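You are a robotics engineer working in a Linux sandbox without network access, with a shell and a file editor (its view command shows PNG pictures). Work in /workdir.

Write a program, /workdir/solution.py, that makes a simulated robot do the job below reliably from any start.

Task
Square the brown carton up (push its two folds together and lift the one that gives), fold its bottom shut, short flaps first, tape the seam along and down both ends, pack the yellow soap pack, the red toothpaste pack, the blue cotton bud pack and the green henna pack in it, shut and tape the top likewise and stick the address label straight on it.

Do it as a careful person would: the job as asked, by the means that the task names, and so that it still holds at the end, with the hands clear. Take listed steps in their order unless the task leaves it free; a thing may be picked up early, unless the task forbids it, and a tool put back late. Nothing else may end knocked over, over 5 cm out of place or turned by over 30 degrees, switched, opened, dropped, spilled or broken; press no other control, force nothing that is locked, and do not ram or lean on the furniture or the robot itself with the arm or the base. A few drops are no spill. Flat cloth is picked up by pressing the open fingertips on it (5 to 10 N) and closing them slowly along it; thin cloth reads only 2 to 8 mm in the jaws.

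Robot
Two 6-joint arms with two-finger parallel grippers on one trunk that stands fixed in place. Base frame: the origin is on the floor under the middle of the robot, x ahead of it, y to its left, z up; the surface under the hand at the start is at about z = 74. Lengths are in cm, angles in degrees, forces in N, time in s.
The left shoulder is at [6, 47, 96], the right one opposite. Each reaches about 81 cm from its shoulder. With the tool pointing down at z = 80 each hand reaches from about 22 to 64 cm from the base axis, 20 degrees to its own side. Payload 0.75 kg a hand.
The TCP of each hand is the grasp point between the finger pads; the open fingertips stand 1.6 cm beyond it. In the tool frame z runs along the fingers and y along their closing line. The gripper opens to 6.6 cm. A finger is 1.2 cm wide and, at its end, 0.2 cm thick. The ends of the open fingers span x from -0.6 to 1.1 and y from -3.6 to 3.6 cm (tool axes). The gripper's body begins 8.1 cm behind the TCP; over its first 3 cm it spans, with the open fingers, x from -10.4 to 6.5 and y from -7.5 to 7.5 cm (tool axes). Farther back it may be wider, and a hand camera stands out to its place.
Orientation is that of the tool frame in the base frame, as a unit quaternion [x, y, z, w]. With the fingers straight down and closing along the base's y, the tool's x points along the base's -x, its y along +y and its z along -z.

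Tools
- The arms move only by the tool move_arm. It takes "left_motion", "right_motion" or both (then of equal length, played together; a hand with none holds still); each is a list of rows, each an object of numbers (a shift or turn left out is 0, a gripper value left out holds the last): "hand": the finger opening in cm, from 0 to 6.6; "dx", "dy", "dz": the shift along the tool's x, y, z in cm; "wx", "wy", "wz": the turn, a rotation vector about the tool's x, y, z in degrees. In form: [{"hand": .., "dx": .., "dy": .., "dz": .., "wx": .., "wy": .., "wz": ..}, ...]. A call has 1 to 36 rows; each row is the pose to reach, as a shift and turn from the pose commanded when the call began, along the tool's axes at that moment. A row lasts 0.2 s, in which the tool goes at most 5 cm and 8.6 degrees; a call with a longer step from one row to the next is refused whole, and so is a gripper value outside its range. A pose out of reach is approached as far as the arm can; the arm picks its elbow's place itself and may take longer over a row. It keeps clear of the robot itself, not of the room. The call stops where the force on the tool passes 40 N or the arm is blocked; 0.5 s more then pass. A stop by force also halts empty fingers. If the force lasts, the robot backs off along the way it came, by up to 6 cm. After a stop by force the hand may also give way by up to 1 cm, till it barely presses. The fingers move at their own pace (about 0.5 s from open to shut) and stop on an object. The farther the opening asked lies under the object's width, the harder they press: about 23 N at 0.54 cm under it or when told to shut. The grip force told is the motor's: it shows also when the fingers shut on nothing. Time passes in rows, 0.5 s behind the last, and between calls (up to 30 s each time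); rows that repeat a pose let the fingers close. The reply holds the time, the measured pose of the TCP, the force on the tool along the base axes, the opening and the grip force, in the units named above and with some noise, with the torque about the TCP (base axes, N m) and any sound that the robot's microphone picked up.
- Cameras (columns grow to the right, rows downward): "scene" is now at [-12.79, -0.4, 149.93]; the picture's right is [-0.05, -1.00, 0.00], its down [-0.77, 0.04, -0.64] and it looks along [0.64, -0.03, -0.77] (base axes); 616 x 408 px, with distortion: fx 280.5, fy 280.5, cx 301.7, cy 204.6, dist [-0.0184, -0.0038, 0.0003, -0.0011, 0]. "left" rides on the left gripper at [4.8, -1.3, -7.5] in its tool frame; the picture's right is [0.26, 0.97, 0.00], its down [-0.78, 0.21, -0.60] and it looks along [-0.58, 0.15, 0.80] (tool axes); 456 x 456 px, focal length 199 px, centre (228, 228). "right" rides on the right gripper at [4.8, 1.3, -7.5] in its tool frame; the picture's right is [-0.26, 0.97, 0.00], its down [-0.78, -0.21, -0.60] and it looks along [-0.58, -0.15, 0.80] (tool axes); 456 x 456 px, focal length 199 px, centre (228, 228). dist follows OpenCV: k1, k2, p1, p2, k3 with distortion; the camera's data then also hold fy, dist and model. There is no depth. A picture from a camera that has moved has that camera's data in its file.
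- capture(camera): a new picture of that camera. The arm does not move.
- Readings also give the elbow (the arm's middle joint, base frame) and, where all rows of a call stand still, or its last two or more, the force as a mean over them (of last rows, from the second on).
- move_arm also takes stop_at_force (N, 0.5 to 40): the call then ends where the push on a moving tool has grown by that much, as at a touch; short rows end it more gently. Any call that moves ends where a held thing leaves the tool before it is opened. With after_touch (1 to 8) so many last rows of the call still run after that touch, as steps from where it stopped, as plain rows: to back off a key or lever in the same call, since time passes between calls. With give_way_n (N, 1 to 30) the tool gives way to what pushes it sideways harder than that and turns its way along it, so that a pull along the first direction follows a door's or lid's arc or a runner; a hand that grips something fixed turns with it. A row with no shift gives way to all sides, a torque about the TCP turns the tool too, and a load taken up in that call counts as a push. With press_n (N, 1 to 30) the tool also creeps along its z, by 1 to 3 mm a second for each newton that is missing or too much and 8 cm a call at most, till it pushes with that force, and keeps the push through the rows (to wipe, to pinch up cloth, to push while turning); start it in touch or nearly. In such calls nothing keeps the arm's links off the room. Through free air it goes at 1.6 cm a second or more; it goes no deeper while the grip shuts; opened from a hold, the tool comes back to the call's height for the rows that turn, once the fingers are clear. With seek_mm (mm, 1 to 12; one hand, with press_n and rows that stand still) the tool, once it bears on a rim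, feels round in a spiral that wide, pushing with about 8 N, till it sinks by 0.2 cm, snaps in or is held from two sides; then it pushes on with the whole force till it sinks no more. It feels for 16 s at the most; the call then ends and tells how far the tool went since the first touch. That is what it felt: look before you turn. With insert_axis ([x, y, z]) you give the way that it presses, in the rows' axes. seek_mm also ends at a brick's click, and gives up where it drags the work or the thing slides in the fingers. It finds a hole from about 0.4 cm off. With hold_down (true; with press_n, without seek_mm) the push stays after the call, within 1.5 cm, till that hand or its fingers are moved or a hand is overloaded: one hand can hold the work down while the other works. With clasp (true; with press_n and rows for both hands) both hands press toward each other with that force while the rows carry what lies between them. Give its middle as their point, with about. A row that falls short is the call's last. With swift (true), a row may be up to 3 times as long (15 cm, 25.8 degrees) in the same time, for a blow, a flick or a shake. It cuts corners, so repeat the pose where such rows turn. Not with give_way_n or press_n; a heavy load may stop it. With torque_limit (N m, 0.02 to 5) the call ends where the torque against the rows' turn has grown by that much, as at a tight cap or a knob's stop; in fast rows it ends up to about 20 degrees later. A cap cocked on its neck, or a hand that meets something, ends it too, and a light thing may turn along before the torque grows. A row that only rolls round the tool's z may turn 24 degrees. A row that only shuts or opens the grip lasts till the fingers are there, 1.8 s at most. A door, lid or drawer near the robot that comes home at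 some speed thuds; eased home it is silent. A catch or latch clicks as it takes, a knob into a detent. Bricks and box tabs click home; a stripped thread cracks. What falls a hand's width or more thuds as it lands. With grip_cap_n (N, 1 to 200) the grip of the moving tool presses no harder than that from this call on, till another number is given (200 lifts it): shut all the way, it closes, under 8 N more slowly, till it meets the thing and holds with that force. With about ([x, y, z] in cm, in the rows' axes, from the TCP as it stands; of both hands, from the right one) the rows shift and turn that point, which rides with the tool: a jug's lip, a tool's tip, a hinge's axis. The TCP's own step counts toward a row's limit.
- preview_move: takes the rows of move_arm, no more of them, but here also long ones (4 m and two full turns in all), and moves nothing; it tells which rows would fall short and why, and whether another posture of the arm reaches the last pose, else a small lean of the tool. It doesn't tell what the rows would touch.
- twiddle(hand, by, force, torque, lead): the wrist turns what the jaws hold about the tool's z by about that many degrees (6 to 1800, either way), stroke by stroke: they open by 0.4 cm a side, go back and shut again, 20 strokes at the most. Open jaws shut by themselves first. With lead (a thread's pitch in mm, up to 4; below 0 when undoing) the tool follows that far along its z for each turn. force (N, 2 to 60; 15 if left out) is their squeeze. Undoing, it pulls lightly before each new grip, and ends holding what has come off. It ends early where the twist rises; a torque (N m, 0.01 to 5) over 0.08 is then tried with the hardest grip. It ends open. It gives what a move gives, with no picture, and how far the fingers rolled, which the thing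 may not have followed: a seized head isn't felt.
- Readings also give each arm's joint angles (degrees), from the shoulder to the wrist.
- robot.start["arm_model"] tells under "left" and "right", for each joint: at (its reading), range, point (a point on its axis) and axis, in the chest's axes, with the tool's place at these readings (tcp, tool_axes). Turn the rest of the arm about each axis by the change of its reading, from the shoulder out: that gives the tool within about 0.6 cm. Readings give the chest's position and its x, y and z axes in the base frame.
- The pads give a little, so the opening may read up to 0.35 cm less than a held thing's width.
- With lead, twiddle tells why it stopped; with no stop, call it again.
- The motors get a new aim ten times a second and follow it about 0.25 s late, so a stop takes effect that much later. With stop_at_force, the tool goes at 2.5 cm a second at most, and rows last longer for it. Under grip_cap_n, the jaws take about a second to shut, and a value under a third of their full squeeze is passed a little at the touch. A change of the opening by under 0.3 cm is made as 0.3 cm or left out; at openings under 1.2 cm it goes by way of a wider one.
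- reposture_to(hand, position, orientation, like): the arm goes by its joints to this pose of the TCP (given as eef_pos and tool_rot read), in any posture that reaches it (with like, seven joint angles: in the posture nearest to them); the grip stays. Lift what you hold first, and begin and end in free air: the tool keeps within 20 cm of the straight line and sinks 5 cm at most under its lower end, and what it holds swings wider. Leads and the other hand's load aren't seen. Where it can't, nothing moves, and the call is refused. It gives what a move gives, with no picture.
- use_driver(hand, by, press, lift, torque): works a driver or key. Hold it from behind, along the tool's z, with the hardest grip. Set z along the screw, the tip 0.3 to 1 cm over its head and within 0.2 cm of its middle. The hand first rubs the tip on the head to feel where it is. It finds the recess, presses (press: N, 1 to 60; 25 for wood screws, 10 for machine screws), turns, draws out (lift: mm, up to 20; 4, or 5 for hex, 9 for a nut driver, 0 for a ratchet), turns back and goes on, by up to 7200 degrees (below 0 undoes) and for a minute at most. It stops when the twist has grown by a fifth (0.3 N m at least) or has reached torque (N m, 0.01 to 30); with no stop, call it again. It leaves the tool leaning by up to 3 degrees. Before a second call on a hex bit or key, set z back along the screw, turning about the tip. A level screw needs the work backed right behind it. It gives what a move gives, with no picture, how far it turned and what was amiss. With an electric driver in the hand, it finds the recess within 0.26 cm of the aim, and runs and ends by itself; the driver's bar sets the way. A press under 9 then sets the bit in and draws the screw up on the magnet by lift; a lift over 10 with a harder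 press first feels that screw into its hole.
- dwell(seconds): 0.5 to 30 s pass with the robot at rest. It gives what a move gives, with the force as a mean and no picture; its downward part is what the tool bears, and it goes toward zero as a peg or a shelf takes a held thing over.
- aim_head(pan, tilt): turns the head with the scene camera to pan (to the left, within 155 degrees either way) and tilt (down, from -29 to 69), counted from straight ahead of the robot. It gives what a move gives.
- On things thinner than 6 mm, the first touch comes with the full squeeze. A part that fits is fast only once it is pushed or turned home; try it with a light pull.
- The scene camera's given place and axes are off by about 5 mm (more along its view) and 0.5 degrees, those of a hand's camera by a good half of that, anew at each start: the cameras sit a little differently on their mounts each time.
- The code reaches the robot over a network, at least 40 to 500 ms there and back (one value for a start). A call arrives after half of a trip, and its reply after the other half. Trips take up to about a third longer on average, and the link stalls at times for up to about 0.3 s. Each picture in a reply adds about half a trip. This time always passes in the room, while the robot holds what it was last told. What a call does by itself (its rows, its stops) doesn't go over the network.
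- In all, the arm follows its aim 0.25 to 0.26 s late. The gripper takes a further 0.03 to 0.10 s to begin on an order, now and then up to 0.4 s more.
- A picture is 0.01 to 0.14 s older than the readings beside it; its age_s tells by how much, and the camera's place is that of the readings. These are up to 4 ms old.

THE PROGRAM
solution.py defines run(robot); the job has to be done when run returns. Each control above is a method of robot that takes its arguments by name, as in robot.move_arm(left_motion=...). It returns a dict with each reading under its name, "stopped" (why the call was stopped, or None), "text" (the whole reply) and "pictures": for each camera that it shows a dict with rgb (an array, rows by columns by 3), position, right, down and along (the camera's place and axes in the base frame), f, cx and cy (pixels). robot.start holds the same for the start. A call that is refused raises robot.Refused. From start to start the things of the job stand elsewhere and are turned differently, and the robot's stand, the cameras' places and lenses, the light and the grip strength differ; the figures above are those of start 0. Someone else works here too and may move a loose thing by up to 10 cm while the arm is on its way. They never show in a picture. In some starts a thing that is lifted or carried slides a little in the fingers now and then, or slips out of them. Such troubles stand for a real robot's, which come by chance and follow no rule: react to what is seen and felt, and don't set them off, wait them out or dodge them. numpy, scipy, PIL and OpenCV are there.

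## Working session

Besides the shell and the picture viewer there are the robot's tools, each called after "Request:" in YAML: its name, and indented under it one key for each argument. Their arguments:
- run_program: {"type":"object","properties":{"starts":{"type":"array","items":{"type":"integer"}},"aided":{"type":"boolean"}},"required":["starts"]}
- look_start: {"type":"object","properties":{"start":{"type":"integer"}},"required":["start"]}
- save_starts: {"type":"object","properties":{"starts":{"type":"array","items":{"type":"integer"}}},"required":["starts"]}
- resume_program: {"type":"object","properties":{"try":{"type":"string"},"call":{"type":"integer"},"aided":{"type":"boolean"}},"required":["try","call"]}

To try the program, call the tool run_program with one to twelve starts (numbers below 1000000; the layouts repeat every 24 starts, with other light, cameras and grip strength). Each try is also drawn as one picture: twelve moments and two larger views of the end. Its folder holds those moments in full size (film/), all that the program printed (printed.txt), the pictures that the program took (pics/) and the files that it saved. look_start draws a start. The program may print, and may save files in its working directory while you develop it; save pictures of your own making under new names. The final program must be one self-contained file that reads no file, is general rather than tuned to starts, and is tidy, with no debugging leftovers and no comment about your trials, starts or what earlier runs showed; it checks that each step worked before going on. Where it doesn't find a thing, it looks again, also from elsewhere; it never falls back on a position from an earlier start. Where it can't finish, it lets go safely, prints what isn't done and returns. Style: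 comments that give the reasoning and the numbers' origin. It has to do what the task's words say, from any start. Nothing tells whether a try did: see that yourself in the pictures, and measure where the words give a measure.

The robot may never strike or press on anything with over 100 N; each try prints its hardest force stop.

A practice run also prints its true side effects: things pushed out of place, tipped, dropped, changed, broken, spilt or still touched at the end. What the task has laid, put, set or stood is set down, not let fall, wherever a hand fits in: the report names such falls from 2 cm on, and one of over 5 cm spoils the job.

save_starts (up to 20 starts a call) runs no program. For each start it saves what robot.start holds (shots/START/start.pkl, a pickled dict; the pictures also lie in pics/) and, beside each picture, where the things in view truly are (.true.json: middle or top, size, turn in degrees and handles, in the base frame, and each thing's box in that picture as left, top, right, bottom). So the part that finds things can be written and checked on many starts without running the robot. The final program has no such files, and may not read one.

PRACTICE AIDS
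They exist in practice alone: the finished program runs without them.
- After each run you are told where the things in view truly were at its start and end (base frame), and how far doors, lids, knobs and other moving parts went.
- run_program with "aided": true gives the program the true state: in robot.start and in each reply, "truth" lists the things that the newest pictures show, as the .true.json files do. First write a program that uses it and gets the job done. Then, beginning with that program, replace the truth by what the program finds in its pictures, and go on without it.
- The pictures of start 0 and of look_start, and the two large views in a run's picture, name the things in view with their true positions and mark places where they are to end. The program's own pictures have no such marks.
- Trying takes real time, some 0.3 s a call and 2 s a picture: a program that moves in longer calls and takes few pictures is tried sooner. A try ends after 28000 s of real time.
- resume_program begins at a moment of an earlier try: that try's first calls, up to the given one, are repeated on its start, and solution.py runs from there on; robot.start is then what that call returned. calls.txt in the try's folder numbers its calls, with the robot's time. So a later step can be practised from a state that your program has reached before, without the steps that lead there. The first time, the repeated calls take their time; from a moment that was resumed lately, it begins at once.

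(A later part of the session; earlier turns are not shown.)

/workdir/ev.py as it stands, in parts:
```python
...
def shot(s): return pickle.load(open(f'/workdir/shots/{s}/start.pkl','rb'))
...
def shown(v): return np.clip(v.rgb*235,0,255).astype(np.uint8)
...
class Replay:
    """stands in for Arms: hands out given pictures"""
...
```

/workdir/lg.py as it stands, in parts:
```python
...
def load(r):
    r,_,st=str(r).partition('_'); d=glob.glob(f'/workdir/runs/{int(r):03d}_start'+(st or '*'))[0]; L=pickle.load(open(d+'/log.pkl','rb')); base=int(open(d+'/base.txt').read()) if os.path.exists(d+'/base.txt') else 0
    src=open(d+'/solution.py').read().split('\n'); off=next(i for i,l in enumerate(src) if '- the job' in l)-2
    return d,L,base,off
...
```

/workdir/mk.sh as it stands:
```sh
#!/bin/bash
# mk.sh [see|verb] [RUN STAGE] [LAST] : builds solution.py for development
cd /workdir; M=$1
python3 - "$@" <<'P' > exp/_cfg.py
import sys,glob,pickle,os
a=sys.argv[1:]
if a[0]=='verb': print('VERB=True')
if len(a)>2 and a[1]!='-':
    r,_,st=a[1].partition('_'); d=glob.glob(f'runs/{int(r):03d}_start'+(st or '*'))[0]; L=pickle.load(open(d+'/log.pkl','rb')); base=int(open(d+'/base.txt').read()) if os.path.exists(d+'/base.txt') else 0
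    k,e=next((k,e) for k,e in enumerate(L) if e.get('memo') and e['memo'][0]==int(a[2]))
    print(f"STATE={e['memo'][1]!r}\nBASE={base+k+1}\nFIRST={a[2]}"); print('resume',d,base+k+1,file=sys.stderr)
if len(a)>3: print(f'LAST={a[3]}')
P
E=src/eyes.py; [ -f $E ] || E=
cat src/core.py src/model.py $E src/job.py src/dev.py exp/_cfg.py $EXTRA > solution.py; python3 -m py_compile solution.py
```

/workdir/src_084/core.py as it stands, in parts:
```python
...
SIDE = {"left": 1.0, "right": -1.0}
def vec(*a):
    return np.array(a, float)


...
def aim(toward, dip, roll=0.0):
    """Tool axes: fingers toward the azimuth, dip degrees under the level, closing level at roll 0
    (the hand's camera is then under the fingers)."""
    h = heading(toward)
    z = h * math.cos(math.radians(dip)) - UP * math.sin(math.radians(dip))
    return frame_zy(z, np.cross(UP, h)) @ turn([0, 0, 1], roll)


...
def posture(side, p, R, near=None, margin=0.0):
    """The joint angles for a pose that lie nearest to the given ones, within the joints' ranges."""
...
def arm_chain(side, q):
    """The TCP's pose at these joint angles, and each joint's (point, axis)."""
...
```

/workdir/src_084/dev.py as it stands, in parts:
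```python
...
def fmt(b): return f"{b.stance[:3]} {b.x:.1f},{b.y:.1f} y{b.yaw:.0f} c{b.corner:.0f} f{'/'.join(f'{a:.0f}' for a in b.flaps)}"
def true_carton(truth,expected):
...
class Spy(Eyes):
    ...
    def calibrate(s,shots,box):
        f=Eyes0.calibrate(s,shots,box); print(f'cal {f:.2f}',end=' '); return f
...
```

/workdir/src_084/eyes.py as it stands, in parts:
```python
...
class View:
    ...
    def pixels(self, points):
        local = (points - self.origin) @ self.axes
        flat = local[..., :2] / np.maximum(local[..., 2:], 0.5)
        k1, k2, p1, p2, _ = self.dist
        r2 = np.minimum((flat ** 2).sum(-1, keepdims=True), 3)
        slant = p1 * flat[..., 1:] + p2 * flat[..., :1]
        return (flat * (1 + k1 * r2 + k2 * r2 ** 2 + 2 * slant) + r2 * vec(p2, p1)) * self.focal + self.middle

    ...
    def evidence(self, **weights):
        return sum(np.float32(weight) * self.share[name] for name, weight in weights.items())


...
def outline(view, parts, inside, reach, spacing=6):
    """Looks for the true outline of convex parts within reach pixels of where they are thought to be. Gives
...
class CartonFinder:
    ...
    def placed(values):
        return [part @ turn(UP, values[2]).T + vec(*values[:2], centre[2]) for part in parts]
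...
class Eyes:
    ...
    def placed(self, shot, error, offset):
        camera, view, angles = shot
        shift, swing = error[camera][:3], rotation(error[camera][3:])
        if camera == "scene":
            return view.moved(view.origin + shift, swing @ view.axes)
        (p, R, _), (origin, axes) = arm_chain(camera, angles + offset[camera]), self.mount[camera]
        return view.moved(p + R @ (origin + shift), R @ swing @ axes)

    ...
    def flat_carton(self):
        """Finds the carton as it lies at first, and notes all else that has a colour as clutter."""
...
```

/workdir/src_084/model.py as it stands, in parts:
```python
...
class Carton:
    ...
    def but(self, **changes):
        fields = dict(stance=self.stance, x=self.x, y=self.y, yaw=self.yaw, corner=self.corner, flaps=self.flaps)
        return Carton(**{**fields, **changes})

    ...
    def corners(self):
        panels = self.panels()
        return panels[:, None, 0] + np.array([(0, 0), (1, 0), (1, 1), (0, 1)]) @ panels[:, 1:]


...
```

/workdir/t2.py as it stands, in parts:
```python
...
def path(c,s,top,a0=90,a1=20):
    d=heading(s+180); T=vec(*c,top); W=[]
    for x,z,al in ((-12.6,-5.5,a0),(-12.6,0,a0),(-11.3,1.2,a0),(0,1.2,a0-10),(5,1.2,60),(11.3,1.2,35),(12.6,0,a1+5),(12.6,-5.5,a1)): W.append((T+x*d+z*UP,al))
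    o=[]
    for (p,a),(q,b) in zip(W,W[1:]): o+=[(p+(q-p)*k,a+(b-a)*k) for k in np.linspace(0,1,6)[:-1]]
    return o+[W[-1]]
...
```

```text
squaring the carton up: stopped in row 8 (left hand): the force on the tool passed its limit at 43 N (the readings are from after the stop); the commanded pose is now the measured one
squaring the carton up: stopped in row 8 (left hand): the force on the tool passed its limit at 42 N (the readings are from after the stop); the commanded pose is now the measured one
squaring the carton up: stopped in row 7 (left hand): the force on the tool passed its limit at 40 N (the readings are from after the stop); the commanded pose is now the measured one
squaring the carton up: the right hand can't reach [53. -5. 82.]
squaring the carton up: right hand out of reach, approached as far as the arm can
squaring the carton up: right hand out of reach, approached as far as the arm can
squaring the carton up: stopped in row 7 (left hand): the force on the tool passed its limit at 40 N (the readings are from after the stop); the commanded pose is now the measured one
Giving up: squaring the carton up did not work. Not done: squaring the carton up, standing it bottom up, folding the bottom's short flaps, shutting and taping the bottom, turning it over, packing, shutting and taping the top, sticking the label on.

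start 83: the program ran to its end; ended at 903 s after 426 calls; force stops 0; side effects: none; picture: runs/084_start83/film.png
truly, at the start (base frame, cm): brown carton middle [37.0, 5.7, 74.2], turned -87.0 degrees; yellow soap pack middle [31.5, 25.5, 76.4], turned -1.0 degrees; brown carton inside top [32.8, 5.5, 81.8], turned -87.0 degrees; red toothpaste pack middle [34.0, 34.4, 76.4], turned -1.0 degrees; blue cotton bud pack middle [49.2, 34.1, 76.6], turned -1.0 degrees; green henna pack middle [46.5, 25.2, 76.5], turned -1.0 degrees; address label middle [44.4, -47.0, 82.3], turned -92.0 degrees; beige parts board middle [40.1, 29.3, 74.4], turned -91.0 degrees; brown carton back bottom flap middle [29.2, -9.7, 75.1], turned to 0.0 degrees (shut 90.0, open 0.0); brown carton left wall middle [36.9, 9.2, 74.8], turned to 2.0 degrees (shut 90.0, open 0.0); brown carton left top flap middle [45.1, 9.6, 74.8], turned to 0.0 degrees (shut 90.0, open 0.0); brown carton left bottom flap middle [28.6, 8.8, 74.8], turned to 0.0 degrees (shut 90.0, open 0.0); brown carton back wall middle [37.8, -9.3, 75.1], turned to 178.0 degrees (shut 90.0, open 0.0); brown carton front bottom flap middle [28.4, 5.3, 74.2], turned to 0.0 degrees (shut 90.0, open 0.0); brown carton front top flap middle [45.7, 6.1, 74.2], turned to 0.0 degrees (shut 90.0, open 0.0); brown carton back top flap middle [46.4, -8.8, 75.1], turned to 0.0 degrees (shut 90.0, open 0.0)
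truly, at the end (base frame, cm): brown carton middle [42.8, -15.7, 79.0], turned 179.0 degrees; yellow soap pack middle [41.3, -4.8, 76.2], turned -5.0 degrees; red toothpaste pack middle [41.1, -11.5, 76.3], turned -1.0 degrees; blue cotton bud pack middle [40.9, -3.4, 79.6], turned -6.0 degrees; green henna pack middle [40.2, -11.4, 79.6], turned 0.0 degrees; address label middle [43.5, -11.5, 84.0], turned -92.0 degrees; label feeder middle [47.1, -47.1, 78.5], turned -92.0 degrees; red tape gun middle [41.8, -32.4, 77.7], turned -3.0 degrees; black parts board middle [41.2, -39.9, 74.4], turned -92.0 degrees; brown carton front top flap middle [42.8, -11.9, 83.8], turned to 90.3 degrees (shut 90.0, open 0.0); beige parts board middle [40.1, 29.3, 74.4], turned -91.0 degrees; yellow t-shirt middle [61.9, 51.2, 77.4], its own corners (two of the hem, then the upper outer ends) [[57.9, 49.0, 74.5], [61.6, 48.8, 74.6], [68.2, 43.3, 74.5], [61.7, 57.3, 77.8]], the middle of its top edge [66.5, 53.5, 74.6], 19% lying open; white wash tub middle [61.8, 50.0, 78.0], turned -90.0 degrees; brown carton right top flap middle [35.3, -7.9, 83.4], turned to 90.0 degrees (shut 90.0, open 0.0); brown carton left top flap middle [50.2, -8.2, 82.5], turned to 104.1 degrees (shut 90.0, open 0.0); brown carton front bottom flap middle [42.8, -11.9, 74.2], turned to 90.0 degrees (shut 90.0, open 0.0)
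truly, parts that move: brown carton back bottom flap turns from 90 (shut) to 0 (open) degrees: 0 at the start, 0 to 91.1 on the way, 90 at the end; brown carton left wall turns from 90 (shut) to 0 (open) degrees: 2 at the start, 2 to 135 on the way, 88.5 at the end; brown carton left top flap turns from 90 (shut) to 0 (open) degrees: 0 at the start, 0 to 172 on the way, 104.1 at the end; brown carton left bottom flap turns from 90 (shut) to 0 (open) degrees: 0 at the start, 0 to 167.1 on the way, 89.7 at the end; brown carton back wall turns from 90 (shut) to 0 (open) degrees: 178 at the start, 45 to 178 on the way, 91.5 at the end; brown carton front bottom flap turns from 90 (shut) to 0 (open) degrees: 0 at the start, 0 to 90.7 on the way, 90 at the end; brown carton front top flap turns from 90 (shut) to 0 (open) degrees: 0 at the start, -99.1 to 91.4 on the way, 90.3 at the end; brown carton back top flap turns from 90 (shut) to 0 (open) degrees: 0 at the start, -101.7 to 90.7 on the way, 90.2 at the end
The carton is packed, taped and labelled.

start 85: the program ran to its end; ended at 966 s after 438 calls; force stops 0; side effects: none; picture: runs/084_start85/film.png
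truly, at the start (base frame, cm): brown carton middle [41.3, 5.4, 74.2], turned -84.0 degrees; yellow soap pack middle [29.8, 25.4, 76.4], turned 2.0 degrees; brown carton inside top [37.1, 4.9, 81.8], turned -84.0 degrees; red toothpaste pack middle [31.8, 34.5, 76.4], turned 2.0 degrees; blue cotton bud pack middle [47.0, 35.0, 76.6], turned 2.0 degrees; green henna pack middle [44.8, 25.9, 76.5], turned 2.0 degrees; address label middle [48.9, -46.7, 82.3], turned -76.0 degrees; brown carton back bottom flap middle [34.3, -10.5, 75.1], turned to 0.0 degrees (shut 90.0, open 0.0); brown carton back wall middle [42.9, -9.5, 75.1], turned to 178.0 degrees (shut 90.0, open 0.0); brown carton front bottom flap middle [32.7, 4.4, 74.2], turned to 0.0 degrees (shut 90.0, open 0.0); brown carton left bottom flap middle [32.7, 7.9, 74.8], turned to 0.0 degrees (shut 90.0, open 0.0); brown carton back top flap middle [51.5, -8.6, 75.1], turned to 0.0 degrees (shut 90.0, open 0.0); brown carton left wall middle [40.9, 8.9, 74.8], turned to 2.0 degrees (shut 90.0, open 0.0); brown carton front top flap middle [49.8, 6.3, 74.2], turned to 0.0 degrees (shut 90.0, open 0.0); beige parts board middle [38.2, 29.7, 74.4], turned -88.0 degrees; brown carton left top flap middle [49.1, 9.8, 74.8], turned to 0.0 degrees (shut 90.0, open 0.0)
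truly, at the end (base frame, cm): brown carton middle [42.0, -14.9, 79.0], turned -180.0 degrees; yellow soap pack middle [40.6, -3.8, 76.2], turned -9.0 degrees; red toothpaste pack middle [39.6, -10.6, 76.3], turned 0.0 degrees; blue cotton bud pack middle [40.9, -3.0, 79.6], turned -9.0 degrees; green henna pack middle [39.6, -10.5, 79.6], turned -2.0 degrees; address label middle [42.9, -10.9, 84.0], turned -90.0 degrees; red tape gun middle [44.1, -35.0, 77.7], turned 8.0 degrees; label feeder middle [51.5, -46.1, 78.5], turned -76.0 degrees; black parts board middle [43.8, -40.7, 74.4], turned -76.0 degrees; brown carton front top flap middle [42.0, -11.1, 83.8], turned to 90.3 degrees (shut 90.0, open 0.0); beige parts board middle [38.2, 29.7, 74.4], turned -88.0 degrees; yellow t-shirt middle [61.9, 51.2, 77.4], its own corners (two of the hem, then the upper outer ends) [[57.9, 49.0, 74.5], [61.6, 48.8, 74.6], [68.2, 43.3, 74.5], [61.7, 57.3, 77.8]], the middle of its top edge [66.5, 53.5, 74.6], 19% lying open; white wash tub middle [61.8, 50.0, 78.0], turned -90.0 degrees; brown carton right top flap middle [34.4, -7.2, 83.4], turned to 90.0 degrees (shut 90.0, open 0.0); brown carton left top flap middle [49.2, -7.4, 82.8], turned to 99.1 degrees (shut 90.0, open 0.0); brown carton front bottom flap middle [42.0, -11.1, 74.2], turned to 90.0 degrees (shut 90.0, open 0.0)
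truly, parts that move: brown carton back bottom flap turns from 90 (shut) to 0 (open) degrees: 0 at the start, -0.3 to 90.9 on the way, 90 at the end; brown carton back wall turns from 90 (shut) to 0 (open) degrees: 178 at the start, 45 to 178 on the way, 91.9 at the end; brown carton front bottom flap turns from 90 (shut) to 0 (open) degrees: 0 at the start, 0 to 90.8 on the way, 90 at the end; brown carton left bottom flap turns from 90 (shut) to 0 (open) degrees: 0 at the start, 0 to 172 on the way, 89.7 at the end; brown carton back top flap turns from 90 (shut) to 0 (open) degrees: 0 at the start, -113.2 to 90.5 on the way, 90.1 at the end; brown carton left wall turns from 90 (shut) to 0 (open) degrees: 2 at the start, 2 to 135 on the way, 88.1 at the end; brown carton front top flap turns from 90 (shut) to 0 (open) degrees: 0 at the start, -98.5 to 90.8 on the way, 90.3 at the end; brown carton left top flap turns from 90 (shut) to 0 (open) degrees: 0 at the start, 0 to 172 on the way, 99.1 at the end
The carton is packed, taped and labelled.

start 86: the program ran to its end; ended at 1017 s after 442 calls; force stops 0; side effects: none; picture: runs/084_start86/film.png
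truly, at the start (base frame, cm): brown carton middle [48.6, 6.9, 74.2], turned -88.0 degrees; yellow soap pack middle [41.5, 26.6, 76.4], turned -2.0 degrees; brown carton inside top [44.4, 6.7, 81.8], turned -88.0 degrees; red toothpaste pack middle [44.0, 35.5, 76.4], turned -2.0 degrees; blue cotton bud pack middle [59.2, 35.0, 76.6], turned -2.0 degrees; green henna pack middle [56.5, 26.1, 76.5], turned -2.0 degrees; address label middle [54.8, -47.4, 82.3], turned -83.0 degrees; brown carton back bottom flap middle [40.6, -8.4, 75.1], turned to 0.0 degrees (shut 90.0, open 0.0); brown carton front bottom flap middle [40.0, 6.5, 74.2], turned to 0.0 degrees (shut 90.0, open 0.0); brown carton back wall middle [49.3, -8.1, 75.1], turned to 178.0 degrees (shut 90.0, open 0.0); brown carton left bottom flap middle [40.3, 10.1, 74.8], turned to 0.0 degrees (shut 90.0, open 0.0); brown carton left wall middle [48.5, 10.4, 74.8], turned to 2.0 degrees (shut 90.0, open 0.0); beige parts board middle [50.1, 30.3, 74.4], turned -92.0 degrees; brown carton back top flap middle [57.9, -7.7, 75.1], turned to 0.0 degrees (shut 90.0, open 0.0); brown carton front top flap middle [57.3, 7.3, 74.2], turned to 0.0 degrees (shut 90.0, open 0.0); brown carton left top flap middle [56.7, 10.8, 74.8], turned to 0.0 degrees (shut 90.0, open 0.0)
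truly, at the end (base frame, cm): brown carton middle [42.3, -15.4, 79.0], turned 180.0 degrees; yellow soap pack middle [40.4, -4.4, 76.2], turned -4.0 degrees; red toothpaste pack middle [40.2, -11.2, 76.3], turned -1.0 degrees; blue cotton bud pack middle [40.2, -2.9, 79.6], turned -4.0 degrees; green henna pack middle [39.6, -10.9, 79.6], turned -1.0 degrees; address label middle [42.6, -11.2, 84.0], turned -90.0 degrees; red tape gun middle [50.1, -34.7, 77.7], turned 6.0 degrees; black parts board middle [50.5, -40.8, 74.4], turned -83.0 degrees; label feeder middle [57.5, -47.0, 78.5], turned -83.0 degrees; brown carton front top flap middle [42.4, -11.5, 83.8], turned to 90.3 degrees (shut 90.0, open 0.0); beige parts board middle [50.1, 30.3, 74.4], turned -92.0 degrees; brown carton right top flap middle [34.8, -7.5, 83.4], turned to 90.0 degrees (shut 90.0, open 0.0); brown carton left top flap middle [49.6, -7.8, 82.5], turned to 104.3 degrees (shut 90.0, open 0.0); brown carton front bottom flap middle [42.4, -11.5, 74.2], turned to 90.0 degrees (shut 90.0, open 0.0); brown carton back top flap middle [42.0, -3.8, 83.8], turned to 90.1 degrees (shut 90.0, open 0.0); brown carton right wall middle [31.0, -7.6, 79.0], turned to 88.2 degrees (shut 90.0, open 0.0)
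truly, parts that move: brown carton back bottom flap turns from 90 (shut) to 0 (open) degrees: 0 at the start, 0 to 91 on the way, 90 at the end; brown carton front bottom flap turns from 90 (shut) to 0 (open) degrees: 0 at the start, 0 to 90.9 on the way, 90 at the end; brown carton back wall turns from 90 (shut) to 0 (open) degrees: 178 at the start, 45 to 178 on the way, 91.8 at the end; brown carton left bottom flap turns from 90 (shut) to 0 (open) degrees: 0 at the start, 0 to 172 on the way, 89.7 at the end; brown carton left wall turns from 90 (shut) to 0 (open) degrees: 2 at the start, 2 to 135 on the way, 88.2 at the end; brown carton back top flap turns from 90 (shut) to 0 (open) degrees: 0 at the start, -100.9 to 90.6 on the way, 90.1 at the end; brown carton front top flap turns from 90 (shut) to 0 (open) degrees: 0 at the start, -100.8 to 91.2 on the way, 90.3 at the end; brown carton left top flap turns from 90 (shut) to 0 (open) degrees: 0 at the start, 0 to 172 on the way, 104.3 at the end
The carton is packed, taped and labelled.
```

View /workdir/runs/084_start82/film.png

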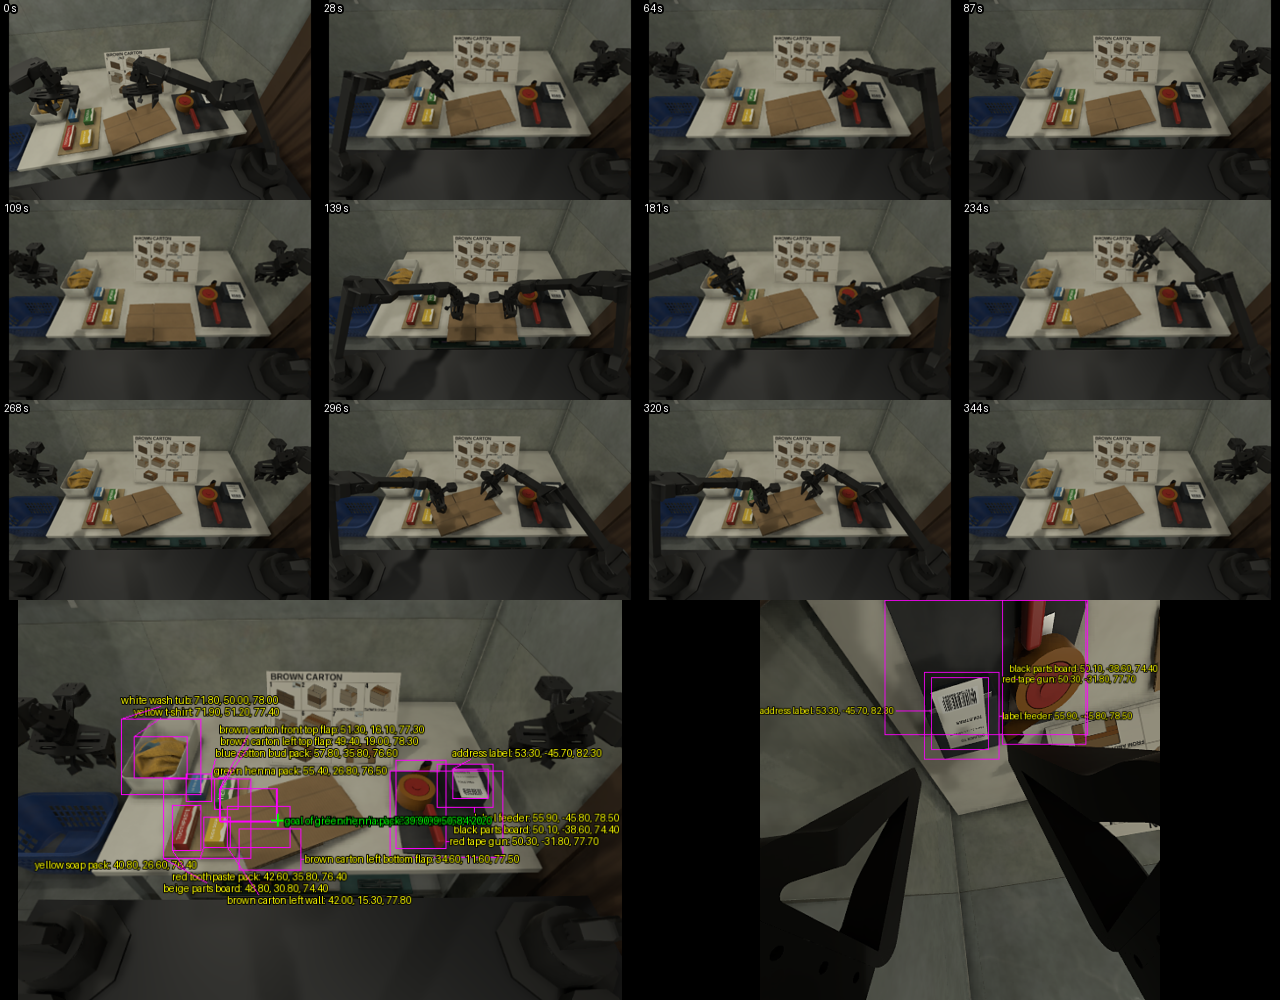

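```bash
cd /workdir; sed -n 36,80p runs/084_start82/calls.txt | tr '\n' ';'; ls runs/084_start82/pics | head -60 | tr '\n' ' '
```

```text
36 81.0 s move_arm;37 81.2 s capture;38 85.3 s capture;39 85.7 s capture;40 86.2 s capture;41 86.6 s capture;42 87.1 s capture;43 87.6 s capture;44 96.1 s move_arm;45 96.3 s capture;46 98.8 s move_arm;47 102.3 s move_arm;48 104.6 s move_arm;49 108.6 s move_arm;50 108.8 s capture;51 112.8 s move_arm;52 113.0 s capture;53 115.3 s move_arm;54 116.2 s move_arm;55 117.2 s move_arm;56 118.8 s move_arm;57 120.0 s move_arm;58 120.9 s move_arm;59 122.2 s move_arm;60 124.9 s move_arm;61 127.4 s move_arm;62 128.8 s move_arm;63 131.5 s move_arm;64 133.6 s move_arm;65 133.8 s capture;66 138.8 s move_arm;67 139.0 s capture;68 141.5 s move_arm;69 142.9 s move_arm;70 145.2 s move_arm;71 149.1 s move_arm;72 149.4 s capture;73 153.3 s move_arm;74 153.6 s capture;75 155.9 s move_arm;76 156.8 s move_arm;77 157.7 s move_arm;78 159.3 s move_arm;79 160.2 s move_arm;80 161.1 s move_arm;000_left.json 000_left.png 000_right.json 000_right.png 000_scene.json 000_scene.png 004_scene.json 004_scene.png 005_scene.json 005_scene.png 009_left.json 009_left.png 013_left.json 013_left.png 017_left.json 017_left.png 021_left.json 021_left.png 025_left.json 025_left.png 031_right.json 031_right.png 035_right.json 035_right.png 039_right.json 039_right.png 043_right.json 043_right.png 047_right.json 047_right.png 050_scene.json 050_scene.png 051_scene.json 051_scene.png 052_scene.json 052_scene.png 053_scene.json 053_scene.png 054_scene.json 054_scene.png 055_scene.json 055_scene.png 056_scene.json 056_scene.png 059_scene.json 059_scene.png 066_scene.json 066_scene.png 068_scene.json 068_scene.png 083_scene.json 083_scene.png 085_scene.json 085_scene.png 091_scene.json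 091_scene.png 093_scene.json 093_scene.png 120_scene.json 120_scene.png 
```

```bash
cd /workdir && ./mk.sh see - - 1; cat lf.py | head -30
```

```text
#!/usr/bin/env python3
"""lf.py RUN... : lift_fold attempts"""
from lg import *
for R_ in sys.argv[1:]:
  for d in sorted(glob.glob(f'/workdir/runs/{int(R_):03d}_start*')):
    r=R_+'_'+d.split('start')[-1]; d,L,base,off=load(r); src=open(d+'/solution.py').read().split('\n'); rows=[]
    for k,e in enumerate(L):
        f=next((l for n,l in e['stack'] if n=='lift_fold'),None)
        if not f or 'left_eef_pos' not in e: continue
        line=src[f-1]+src[f]
        T={t['name'][13:]:t for t in e.get('truth',[])}; lw=T['left wall']['now'] if 'left wall' in T else 180-T['back wall']['now'] if 'back wall' in T else np.nan
        tip=lambda s:(lambda p,R:p+R@[.25,0,1.6])(*tpose(e,s))
        if 'self.go(step=0.5' in src[f-1]:
            rows.append(f"{r} {k+1} l{tip('left')[2]-74:.2f} o{e['left_opening']:.2f} r{tip('right')[2]-74:.2f} x{tip('left')[0]:.0f}/{tip('right')[0]-tip('left')[0]:.1f} d{np.linalg.norm(tip('left')-tip('right')):.1f} F{e['left_force'][1]:.0f}/{e['right_force'][1]:.0f}: {lw:.1f}")
        elif 'self.go(step=1, swing=5' in src[f-1]: rows[-1]+=f" {lw:.1f}"
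    print('\n'.join(rows))
```

Request:
run_program:
  starts: [82]
  aided: true

```text
start 82: the program ran to its end; ended at 219 s after 108 calls; force stops 3, the hardest at 50 N; side effects: parcel left is still touched; picture: runs/085_start82/film.png
truly, at the start (base frame, cm): brown carton middle [43.6, 6.1, 74.2], turned -76.0 degrees; yellow soap pack middle [40.3, 26.8, 76.4], turned 0.0 degrees; brown carton inside top [39.5, 5.0, 81.8], turned -76.0 degrees; red toothpaste pack middle [42.6, 35.8, 76.4], turned 0.0 degrees; blue cotton bud pack middle [57.8, 35.8, 76.6], turned 0.0 degrees; green henna pack middle [55.3, 26.8, 76.5], turned 0.0 degrees; address label middle [53.3, -45.7, 82.3], turned -92.0 degrees; brown carton back bottom flap middle [39.0, -10.6, 75.1], turned to 0.0 degrees (shut 90.0, open 0.0); brown carton front bottom flap middle [35.3, 3.9, 74.2], turned to 0.0 degrees (shut 90.0, open 0.0); brown carton left bottom flap middle [34.8, 7.4, 74.8], turned to 0.0 degrees (shut 90.0, open 0.0); brown carton back wall middle [47.4, -8.4, 75.1], turned to 178.0 degrees (shut 90.0, open 0.0); brown carton left wall middle [42.7, 9.5, 74.8], turned to 2.0 degrees (shut 90.0, open 0.0); brown carton back top flap middle [55.7, -6.3, 75.1], turned to 0.0 degrees (shut 90.0, open 0.0); brown carton front top flap middle [52.0, 8.2, 74.2], turned to 0.0 degrees (shut 90.0, open 0.0); brown carton left top flap middle [50.7, 11.5, 74.8], turned to 0.0 degrees (shut 90.0, open 0.0); beige parts board middle [48.8, 30.8, 74.4], turned -90.0 degrees
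truly, at the end (base frame, cm): yellow soap pack middle [40.3, 26.8, 76.4], turned 0.0 degrees; brown carton inside top [39.7, 31.8, 98.3], turned -69.0 degrees; red toothpaste pack middle [42.6, 35.8, 76.4], turned 0.0 degrees; blue cotton bud pack middle [57.8, 35.8, 76.6], turned 0.0 degrees; green henna pack middle [55.3, 26.8, 76.5], turned 0.0 degrees; address label middle [53.3, -45.7, 82.3], turned -92.0 degrees; brown carton left wall middle [44.6, 39.1, 97.8], turned to 2.5 degrees (shut 90.0, open 0.0); brown carton left bottom flap middle [37.1, 39.2, 94.5], turned to -0.2 degrees (shut 90.0, open 0.0); brown carton left top flap middle [52.1, 39.0, 101.1], turned to -0.0 degrees (shut 90.0, open 0.0); brown carton front bottom flap middle [37.9, 37.2, 91.6], turned to 0.3 degrees (shut 90.0, open 0.0); brown carton front top flap middle [53.7, 37.0, 98.6], turned to 0.1 degrees (shut 90.0, open 0.0); brown carton back wall middle [49.6, 25.7, 86.1], turned to 177.5 degrees (shut 90.0, open 0.0); brown carton back bottom flap middle [41.7, 25.8, 82.6], turned to -0.0 degrees (shut 90.0, open 0.0); label feeder middle [55.9, -45.8, 78.5], turned -92.0 degrees; brown carton back top flap middle [57.5, 25.6, 89.6], turned to 0.0 degrees (shut 90.0, open 0.0); black parts board middle [50.1, -38.6, 74.4], turned -92.0 degrees
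truly, parts that move: brown carton back bottom flap turns from 90 (shut) to 0 (open) degrees: 0 at the start, 0 to 0 on the way, -0 at the end; brown carton front bottom flap turns from 90 (shut) to 0 (open) degrees: 0 at the start, 0 to 0.4 on the way, 0.3 at the end; brown carton left bottom flap turns from 90 (shut) to 0 (open) degrees: 0 at the start, -0.2 to 0 on the way, -0.2 at the end; brown carton back wall turns from 90 (shut) to 0 (open) degrees: 178 at the start, 177.5 to 178 on the way, 177.5 at the end; brown carton left wall turns from 90 (shut) to 0 (open) degrees: 2 at the start, 2 to 2.5 on the way, 2.5 at the end; brown carton back top flap turns from 90 (shut) to 0 (open) degrees: 0 at the start, 0 to 0 on the way, 0 at the end; brown carton front top flap turns from 90 (shut) to 0 (open) degrees: 0 at the start, 0 to 0.2 on the way, 0.1 at the end; brown carton left top flap turns from 90 (shut) to 0 (open) degrees: 0 at the start, 0 to 0 on the way, -0 at the end
#0@0 cal 0.68 #1@44 squaring the carton up: stopped in row 4 (left hand): the force on the tool passed its limit at 50 N (the readings are from after the stop); the commanded pose is now the measured one
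squaring the carton up: stopped in row 4 (left hand): the force on the tool passed its limit at 41 N (the readings are from after the stop); the commanded pose is now the measured one
squaring the carton up: stopped in row 4 (left hand): the force on the tool passed its limit at 40 N (the readings are from after the stop); the commanded pose is now the measured one
   lyi 57.8,43.6 y-202 c97 f0/0/0/0 TRUE lyi 45.7,36.9 y-69 c2 f0/0/0/0 t50
DONE
```

```bash
cd /workdir && python3 lg.py 85 44 108 | cut -c1-170 | grep -v -E "still_th|carton:" | head -48; grep -h -o "cal 0\.[0-9]*" runs/0[67]*/printed.txt runs/08*/printed.txt | sort | uniq -c | tr '\n' ';'
```

```text
44 run:1074 dwell
45 slide_fl:283  l[43.2  9.3 80.1]e[ 0.2 -0.3  0.1]o5.0 r[ 49.3 -13.   80.4]e[-0.1  0.6  0.3]o5.0
47 slide_fl:285  l[43.   9.8 76. ]e[ 0.2 -0.1  1.5]o4.9 r[ 49.2 -13.7  75.7]e[0.1 0.  1.1]o5.0
48 slide_fl:288  l[38.7  9.4 76. ]e[1.9 0.1 1.5]o4.9 r[ 38.4 -14.9  75.7]e[ 1.5 -0.3  1.1]o4.9
49 slide_fl:289  l[38.8  9.9 84.3]e[ 0.2  0.5 -0.7]o5.0 r[ 38.4 -15.6  84.2]e[ 0.  -0.7 -0.5]o5.0
50 slide_fl:290  l[ 40.4  46.1 102.2]e[-0.   0.1 -0.2]o5.0 r[ 39.9 -46.4 101.7]e[-0.5 -0.4 -0.7]o5.0
52 lift_fol:305  l[36.7 16.6 79.5]e[ 0.1 -0.2  0.3]o0.6 r[ 35.6 -21.9  79.9]e[-0.   0.8  0.1]o0.0
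54 lift_fol:307  l[36.6 16.7 75. ]e[ 0.  -0.   0.3]o0.6 r[ 35.6 -22.5  75.2]e[-0.   0.2  0.1]o0.0
55 lift_fol:308  l[36.7 16.7 75. ]e[ 0.1 -0.1  0.3]o0.6
56 lift_fol:308  l[36.7 16.7 75. ]e[ 0.1 -0.   0.3]o0.5
57 lift_fol:309  STOP 4 (left hand): the force on the tool passed i l[36.6 16.7 75. ]e[0. 0. 0.]o0.5 r[ 35.8 -22.3  75. ]e[0. 0. 0.]o0.0
58 clear_ha:196  l[36.7 16.7 75. ]e[-0.  0. -0.]o0.5 r[ 35.9 -22.3  75. ]e[ 0.1 -0.   0. ]o0.0
59 clear_ha:202  l[36.6 15.8 75.5]e[-0.1 -0.9  0.5]o2.7
60 clear_ha:204  l[36.5 22.5 98.6]e[-0.1 -0.1 -1. ]o3.0
61 clear_ha:205  l[ 40.6  45.7 101.6]e[ 0.2 -0.3 -0.8]o3.0
62 clear_ha:202  r[ 36.2 -22.9  75. ]e[ 0.  -0.3 -0. ]o0.0
63 clear_ha:204  r[ 36.2 -28.9  99.4]e[ 0.1 -0.5 -0.2]o0.0
64 clear_ha:205  r[ 40.3 -46.6 102.3]e[-0.1 -0.5 -0.2]o0.0
66 slide_fl:283  l[38.6  7.2 80. ]e[-0.6 -0.3 -0.1]o5.0 r[ 38.8 -16.3  80.2]e[-0.1  0.2  0.1]o5.0
68 slide_fl:285  l[39.4  7.5 76. ]e[ 0.6 -0.2  1.5]o4.9 r[ 38.8 -16.6  75.6]e[0.2 0.1 0.9]o5.0
69 slide_fl:288  l[38.5  9.  76. ]e[ 1.3 -0.7  1.6]o5.0 r[ 38.6 -15.2  75.7]e[ 1.7 -0.8  0.9]o5.0
70 slide_fl:289  l[38.8  9.5 84.4]e[ 0.3  0.5 -0.6]o5.0 r[ 38.6 -15.6  84.1]e[ 0.1 -0.4 -0.6]o5.0
71 slide_fl:290  l[ 40.4  46.3 102.5]e[-0.1  0.3  0. ]o5.0 r[ 40.4 -46.3 102.3]e[-0.  -0.3 -0.2]o5.0
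73 lift_fol:305  l[36.1 16.2 79.4]e[-0.  -0.2  0.2]o0.4 r[ 36.4 -22.8  80.2]e[-0.1  0.2  0.3]o0.0
75 lift_fol:307  l[36.5 15.9 75.3]e[ 0.3 -0.5  0.6]o0.5 r[ 36.4 -22.9  75.2]e[-0.1  0.1 -0. ]o0.0
76 lift_fol:308  l[36.5 15.9 75.2]e[ 0.3 -0.5  0.5]o0.5
77 lift_fol:308  l[36.5 15.9 75.2]e[ 0.3 -0.5  0.5]o0.6
78 lift_fol:309  STOP 4 (left hand): the force on the tool passed i l[36.5 15.9 75.2]e[0. 0. 0.]o1.1 r[ 36.9 -22.6  75. ]e[0. 0. 0.]o0.0
79 clear_ha:196  l[36.6 16.1 75. ]e[ 0.1  0.1 -0.1]o0.6 r[ 37.2 -22.5  75. ]e[0.3 0.2 0. ]o0.0
80 clear_ha:202  l[36.6 15.2 75.6]e[-0.  -0.8  0.5]o2.7
81 clear_ha:204  l[36.4 22.6 97.9]e[-0.   0.7 -1.6]o3.0
82 clear_ha:205  l[ 40.3  46.4 101.1]e[-0.1  0.4 -1.3]o3.0
83 clear_ha:202  r[ 37.7 -22.3  75. ]e[ 0.3  0.1 -0. ]o0.0
84 clear_ha:204  r[ 37.5 -28.2  99.3]e[ 0.1 -0.  -0.2]o0.0
85 clear_ha:205  r[ 40.5 -46.  102.3]e[ 0.1 -0.  -0.2]o0.0
87 slide_fl:283  l[38.4  7.6 80.3]e[-0.3 -0.4  0.3]o5.0 r[ 39.  -15.7  80.3]e[0.1 0.3 0.2]o5.0
89 slide_fl:285  l[39.1  8.1 76. ]e[ 0.5 -0.1  1.5]o4.9 r[ 39.  -16.1  75.6]e[0.2 0.1 0.9]o4.9
90 slide_fl:288  l[38.3  9.  76. ]e[ 1.1 -0.7  1.6]o4.9 r[ 38.5 -15.2  75.7]e[ 1.7 -0.8  1. ]o4.9
91 slide_fl:289  l[38.6  9.5 84.1]e[ 0.3  0.5 -0.9]o5.0 r[ 38.5 -15.5  84.2]e[-0.  -0.3 -0.5]o5.0
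92 slide_fl:290  l[ 40.4  46.3 102.3]e[-0.1  0.3 -0.2]o5.0 r[ 40.3 -46.1 102.4]e[-0.1 -0.1 -0. ]o5.0
94 lift_fol:305  l[35.7 16.5 79.1]e[ 0.2  0.1 -0.1]o0.4 r[ 36.6 -23.   79.5]e[-0.1 -0.  -0.1]o0.0
96 lift_fol:307  l[35.4 16.3 75. ]e[-0.1 -0.1  0.3]o0.4 r[ 36.4 -22.8  75. ]e[-0.2  0.1 -0. ]o0.0
97 lift_fol:308  l[35.4 16.3 75. ]e[-0.1 -0.2  0.3]o0.4
98 lift_fol:308  l[35.4 16.3 74.9]e[-0.1 -0.1  0.2]o0.4
99 lift_fol:309  STOP 4 (left hand): the force on the tool passed i l[35.4 16.2 75. ]e[0. 0. 0.]o0.4 r[ 37.  -22.7  74.9]e[0. 0. 0.]o0.0
100 clear_ha:196  l[35.5 16.2 75. ]e[ 0. -0. -0.]o0.4 r[ 37.4 -22.5  75. ]e[0.3 0.2 0.1]o0.0
101 clear_ha:202  l[35.4 15.4 75.5]e[-0.  -0.8  0.5]o2.7
102 clear_ha:204  l[35.5 22.3 98.7]e[ 0.1  0.1 -0.9]o3.0
      1 cal 0.68;      1 cal 0.72;      2 cal 0.79;      1 cal 0.81;      3 cal 0.82;      6 cal 0.83;      8 cal 0.84;     12 cal 0.85;      8 cal 0.86;      5 cal 0.87;      9 cal 0.88;      3 cal 0.89;      3 cal 0.90;      1 cal 0.91;
```

```bash
cd /workdir && cat ev.py | head -50; python3 - <<'E'
from lg import *
d,L,b,o=load('85')
print(L[50]['offset'],L[50]['error'],L[50]['white'])
E
```

```text
import sys,pickle,json,glob,time
exec(open('/workdir/src/core.py').read()+open('/workdir/src/model.py').read()+open('/workdir/src/eyes.py').read())
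from ds import captures,sheet
np.set_printoptions(precision=1,suppress=True,linewidth=200)
def shot(s): return pickle.load(open(f'/workdir/shots/{s}/start.pkl','rb'))
COL=dict(white=(255,255,255),dark=(0,0,0),card=(150,90,40),board=(255,150,255),tape=(255,140,0),red=(255,0,0),yellow=(255,255,0),green=(0,200,0),blue=(0,80,255),navy=(0,0,120),cream=(255,255,150))
def classes(v):
    im=sum(v.share[k][...,None]*np.array(c) for k,c in COL.items())+(1-sum(v.share.values()))[...,None]*np.array((0,255,255))
    return im.astype(np.uint8)
def shown(v): return np.clip(v.rgb*235,0,255).astype(np.uint8)
_d=open('/workdir/src/dev.py').read(); exec(_d[:_d.index('class Spy')].replace('precision=1','precision=1'))
exec(open('/workdir/src/job.py').read().split('def crease_torque')[0])
def draw(v,box,z=3,pad=25,col=(0,255,255)):
    P=box.panels(); at=v.pixels(box.corners().reshape(-1,3)); c=(at.min(0)+at.max(0))/2; lo=np.maximum(c-(85,80),0).astype(int)
    im=cv2.resize(shown(v)[lo[1]:lo[1]+160,lo[0]:lo[0]+170],None,fx=z,fy=z,interpolation=cv2.INTER_CUBIC)
    for p in P:
        c0=p[0]; q=(v.pixels(np.array([c0,c0+p[1],c0+p[1]+p[2],c0+p[2]]))-lo+.5)*z-.5
        cv2.polylines(im,[np.int32(q*16)],True,col,1,cv2.LINE_AA,4)
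    return im
class Replay:
    """stands in for Arms: hands out given pictures"""
    def __init__(s,start): s.last=start; s.offset={k:np.zeros(6) for k in SIDE}; s.pics=dict(start['pictures'])
    reading=Arms.reading; joints=Arms.joints; angles=Arms.angles; pose=Arms.pose
    def correct(s,side,o): s.offset[side]=o
    def picture(s,cam): return s.pics[cam]
    def show(s,c):
        s.pics[c['cam']]=c['pic']
        if c['last']: s.last=c['last']
def shot_truth(s):
    T={}
    for f in glob.glob(f'/workdir/shots/{s}/pics/*.true.json'):
        d=json.load(open(f))
        for t in next(x for x in d.values() if isinstance(x,list) and x and isinstance(x[0],dict)): T[t['name']]=t
    return T

def eyes_at(c,S,edge=None):
    A=Replay(shot(S)); E=Eyes(A); A.offset=dict(c['offset']); E.error=c['error']; E.white=dict(c['white']); A.show(c); E.edge=edge; return E
def chroma(v,pt,r=1):
    x,y=np.round(v.pixels(pt) if len(pt)==3 else pt).astype(int); c=v.rgb[y-r:y+r+1,x-r:x+r+1].mean((0,1))+.02; return [round(float(k),2) for k in (np.log(c[0]/c[1]),np.log(c[1]/c[2]),c.mean())]
{'left': array([ 1.1, -1.1,  0.3, -2.6, -1. ,  1. ]), 'right': array([-1.2, -0.9,  0.9,  1. ,  0.1, -0.5])} {'scene': array([ 0. , -0.4, -0.3, -0.6,  0.3,  0.1]), 'left': array([-0.3, -0.2,  0.9,  0.1, -0. ,  0. ]), 'right': array([-0.5, -0.4,  0.4,  0.5, -0.2,  0. ])} {'scene': array([165.2, 161.5, 144.3], dtype=float32), 'left': array([156.1, 156.7, 138.8], dtype=float32), 'right': array([149. , 145.5, 126.2], dtype=float32)}
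```

```bash
cd /workdir && cat ds.py | head -30; cat > cal.py <<'E'
#!/usr/bin/env python3
"""cal.py RUN_START [pic] : replays the calibration of a logged run"""
from ev import *
from lg import load
def gather(r):
    d,L,base,off=load(r); S=int(d.split('start')[-1])
    st=None
    caps=[e for e in L if e['call']=='capture' and any(n=='calibrate' for n,_ in e['stack'])]
    A=Replay(shot(0)); E=Eyes(A); shots=[]; box=None; last=None
    for e in L:
        if 'left_eef_pos' in e: A.last=e
        if e['call']!='capture': continue
        names=[n for n,_ in e['stack']]
        if 'calibrate' not in names or 'still_there' in names:
            if shots: break
            continue
        p=dict(e['pic']); p['rgb']=cv2.imdecode(np.frombuffer(p['rgb'],np.uint8),1); cam=e['args']['camera']; A.pics[cam]=p
        if 'flat_carton' in names:
            box=E.flat_carton(); T=true_carton(e['truth'],box) if e.get('truth') else None
        else: shots.append(E.shot(cam))
    return E,shots,box,T,L
def picture(E,shots,box,name):
    ims=[]
    for s in shots[1:]:
        v=E.placed(s,E.error,E.arms.offset); a=shown(v).copy(); ev=v.evidence(card=1,board=1,white=-1)
        pts,seen,nn=outline(v,box.corners(),ev,3)
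        for c in box.corners(): cv2.polylines(a,[np.int32(v.pixels(c)*16)],True,(0,255,255),1,cv2.LINE_AA,4)
        for q,m in zip(seen,((v.pixels(pts)-seen)*nn).sum(1)): cv2.circle(a,tuple(np.int32(q)),2,(0,255,0) if abs(m)<1 else (255,0,0),-1)
        ims.append(a)
    im=np.vstack([np.hstack(ims[:5]),np.hstack(ims[5:10])]); cv2.imwrite(f'v/{name}.png',cv2.resize(im,None,fx=.7,fy=.7,interpolation=cv2.INTER_AREA)[...,::-1])
if __name__=='__main__':
    E,shots,box,T,L=gather(sys.argv[1]); print(fmt(box),T and fmt(T)); t=time.time()
    print(E.calibrate(shots,box),time.time()-t,E.arms.offset,E.error)
    b=E.flat_carton(); print(fmt(b)); picture(E,shots,b,'cal')
E
python3 cal.py 85
```

```text
"""dataset: captures of the logged runs"""
import pickle,glob,os,cv2,numpy as np
def captures(run):
    r,_,st=str(run).partition('_'); d=glob.glob(f'/workdir/runs/{int(r):03d}_start'+(st or '*'))[0]; L=pickle.load(open(d+'/log.pkl','rb')); base=int(open(d+'/base.txt').read()) if os.path.exists(d+'/base.txt') else 0
    last=None; out=[]
    for k,e in enumerate(L):
        if 'left_eef_pos' in e: last=e
        if e['call']=='capture':
            p=dict(e['pic']); p['rgb']=cv2.imdecode(np.frombuffer(p['rgb'],np.uint8),1)
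            names=[n for n,_ in e['stack'] if n not in('g','T','picture','shot','view')]
            nxt=next((x for x in L[k+1:] if 'left_eef_pos' in x),None)
            out.append(dict(n=base+k+1,cam=e['args']['camera'],pic=p,truth=e.get('truth'),last=last,who=names[0],stack=names,expected=e.get('expected'),cmd=e['cmd0'],next=nxt,offset=e.get('offset'),error=e.get('error'),white=e.get('white')))
    return out
def sheet(ims,cols,name='t',scale=1):
    from PIL import Image
    ims=[cv2.resize(m,None,fx=scale,fy=scale,interpolation=cv2.INTER_CUBIC) if scale!=1 else m for m in ims]
    h=max(m.shape[0] for m in ims); w=max(m.shape[1] for m in ims); W=np.zeros((h*((len(ims)+cols-1)//cols),w*cols,3),np.uint8)
    for i,m in enumerate(ims): W[i//cols*h:i//cols*h+m.shape[0],i%cols*w:i%cols*w+m.shape[1]]=m
    Image.fromarray(W).save(f'/workdir/v/{name}.png'); print(W.shape)
lyi 44.8,6.4 y-75 c6 f0/0/0/0 lyi 43.6,6.1 y-76 c6 f0/0/0/0
0.67890625 3.5176796913146973 {'left': array([ 1.1, -1.1,  0.3, -2.6, -1. ,  1. ]), 'right': array([-1.2, -0.8,  0.8,  1. ,  0.1, -0.5])} {'scene': array([ 0. , -0.4, -0.3, -0.6,  0.3,  0.1]), 'left': array([-0.3, -0.2,  0.9,  0.1, -0. ,  0. ]), 'right': array([-0.5, -0.4,  0.4,  0.5, -0.2,  0. ])}
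lyi 44.2,5.2 y-75 c5 f0/0/0/0
```

```bash
cd /workdir && cat > /tmp/c2.py <<'E'
import sys; sys.path.insert(0,'/workdir')
from cal import *
runs=[d.split('/')[-1].replace('_start','_') for d in sorted(glob.glob('/workdir/runs/0[78]*')) if os.path.exists(d+'/log.pkl') and not os.path.exists(d+'/base.txt')] if 0 else sys.argv[1:]
for r in runs:
    E,shots,box,T,L=gather(r)
    f0=E.calibrate(shots,box); o0=dict(E.arms.offset)
    f1=E.calibrate(shots,box.but(corner=2)); b=E.flat_carton()
    pose=lambda o,s:arm_chain(s,posture(s,vec(37,16*SIDE[s],76),aim(-90*SIDE[s],63,-90*SIDE[s]))+o[s])[0]
    print(r,f'c{box.corner:.1f} {f0:.2f}->{f1:.2f}',*[pose(E.arms.offset,s)-pose(o0,s) for s in SIDE],f'c{b.corner:.1f}',vec(b.x-T.x,b.y-T.y,b.yaw-T.yaw))
E
ls -d runs/07[3-9]* runs/080* | while read d; do [ -f $d/log.pkl -a ! -f $d/base.txt ] && echo $d; done | sed 's/runs\/0//; s/start//' | tr '\n' ' ' > /tmp/rl; cat /tmp/rl; echo; python3 /tmp/c2.py 85 $(cat /tmp/rl) 2>&1 | cut -c1-120
```

```text
73_0 73_10 73_11 73_12 73_13 73_14 73_17 73_18 73_19 74_13 74_18 74_25 74_26 74_27 74_28 74_30 74_31 74_32 74_35 74_39 74_40 76_27 76_29 76_32 76_33 76_34 76_35 76_36 76_37 76_38 76_39 76_41 76_43 80_0 80_1 80_16 80_18 80_2 80_30 80_4 80_7 
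85 c6.0 0.68->0.90 [-0.2  0.4 -0.8] [-0.1  0.5 -0.4] c2.0 [0.4 0.1 1. ]
Traceback (most recent call last):
  File "/tmp/c2.py", line 9, in <module>
    print(r,f'c{box.corner:.1f} {f0:.2f}->{f1:.2f}',*[pose(E.arms.offset,s)-pose(o0,s) for s in SIDE],f'c{b.corner:.1f}'
                                                                                                                        
AttributeError: 'NoneType' object has no attribute 'x'
```

```bash
cd /workdir && sed -i 's/vec(b.x-T.x,b.y-T.y,b.yaw-T.yaw))/T and vec(b.x-T.x,b.y-T.y,b.yaw-T.yaw))/' /tmp/c2.py && python3 /tmp/c2.py $(cat /tmp/rl) 2>&1 | cut -c1-120 | awk '{ if ($2!="c2.0" || $0 !~ /c2.0 .*c2.0/) print; else n++ } END {print n" with 2.0 both"}'
```

```text
Still running in the background as job /tmp/bash_jobs.1000/ee071500e53f (pid 16063).
```

```bash
cat /tmp/bash_jobs.1000/ee071500e53f/stdout
```

```text
73_0 c2.9 0.84->0.81 [-0.   0.1 -0.3] [-0.   0.1  0. ] c4.1 None
73_12 c4.0 0.83->0.88 [-0.2  0.1 -0.4] [-0.1  0.2 -0.4] c2.0 None
73_17 c2.9 0.82->0.82 [-0.   0.2 -0.1] [0.  0.  0.1] c2.0 None
73_19 c3.8 0.79->0.84 [-0.1  0.3 -0.4] [-0.1  0.3 -0.1] c4.2 None
74_13 c2.2 0.89->0.88 [ 0.  0. -0.] [ 0.  0. -0.] c2.0 None
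74_26 c3.1 0.89->0.88 [ 0.   0.2 -0.3] [ 0.   0.1 -0. ] c2.0 [0.3 0.3 0.4]
74_30 c4.1 0.73->0.83 [-0.2  0.2 -0.5] [-0.1  0.4 -0.1] c2.0 None
74_31 c3.8 0.78->0.88 [-0.2  0.2 -0.4] [-0.1  0.2 -0.1] c2.0 None
74_35 c2.9 0.85->0.82 [ 0.1  0.2 -0.2] [0.1 0.1 0. ] c2.0 None
76_34 c2.1 0.91->0.91 [-0.  0. -0.] [-0.  0. -0.] c2.0 None
76_35 c2.9 0.86->0.82 [-0.   0.2 -0.2] [0.  0.1 0. ] c2.0 None
76_36 c2.5 0.87->0.85 [-0.   0.  -0.1] [-0.  0. -0.] c2.0 None
76_37 c3.7 0.86->0.85 [ 0.   0.3 -0.4] [0.1 0.3 0. ] c2.0 None
80_0 c3.8 0.80->0.82 [-0.   0.3 -0.5] [-0.   0.4  0. ] c2.8 None
80_30 c4.2 0.74->0.84 [-0.1  0.3 -0.5] [-0.1  0.5 -0.2] c2.0 None
26 with 2.0 both
```

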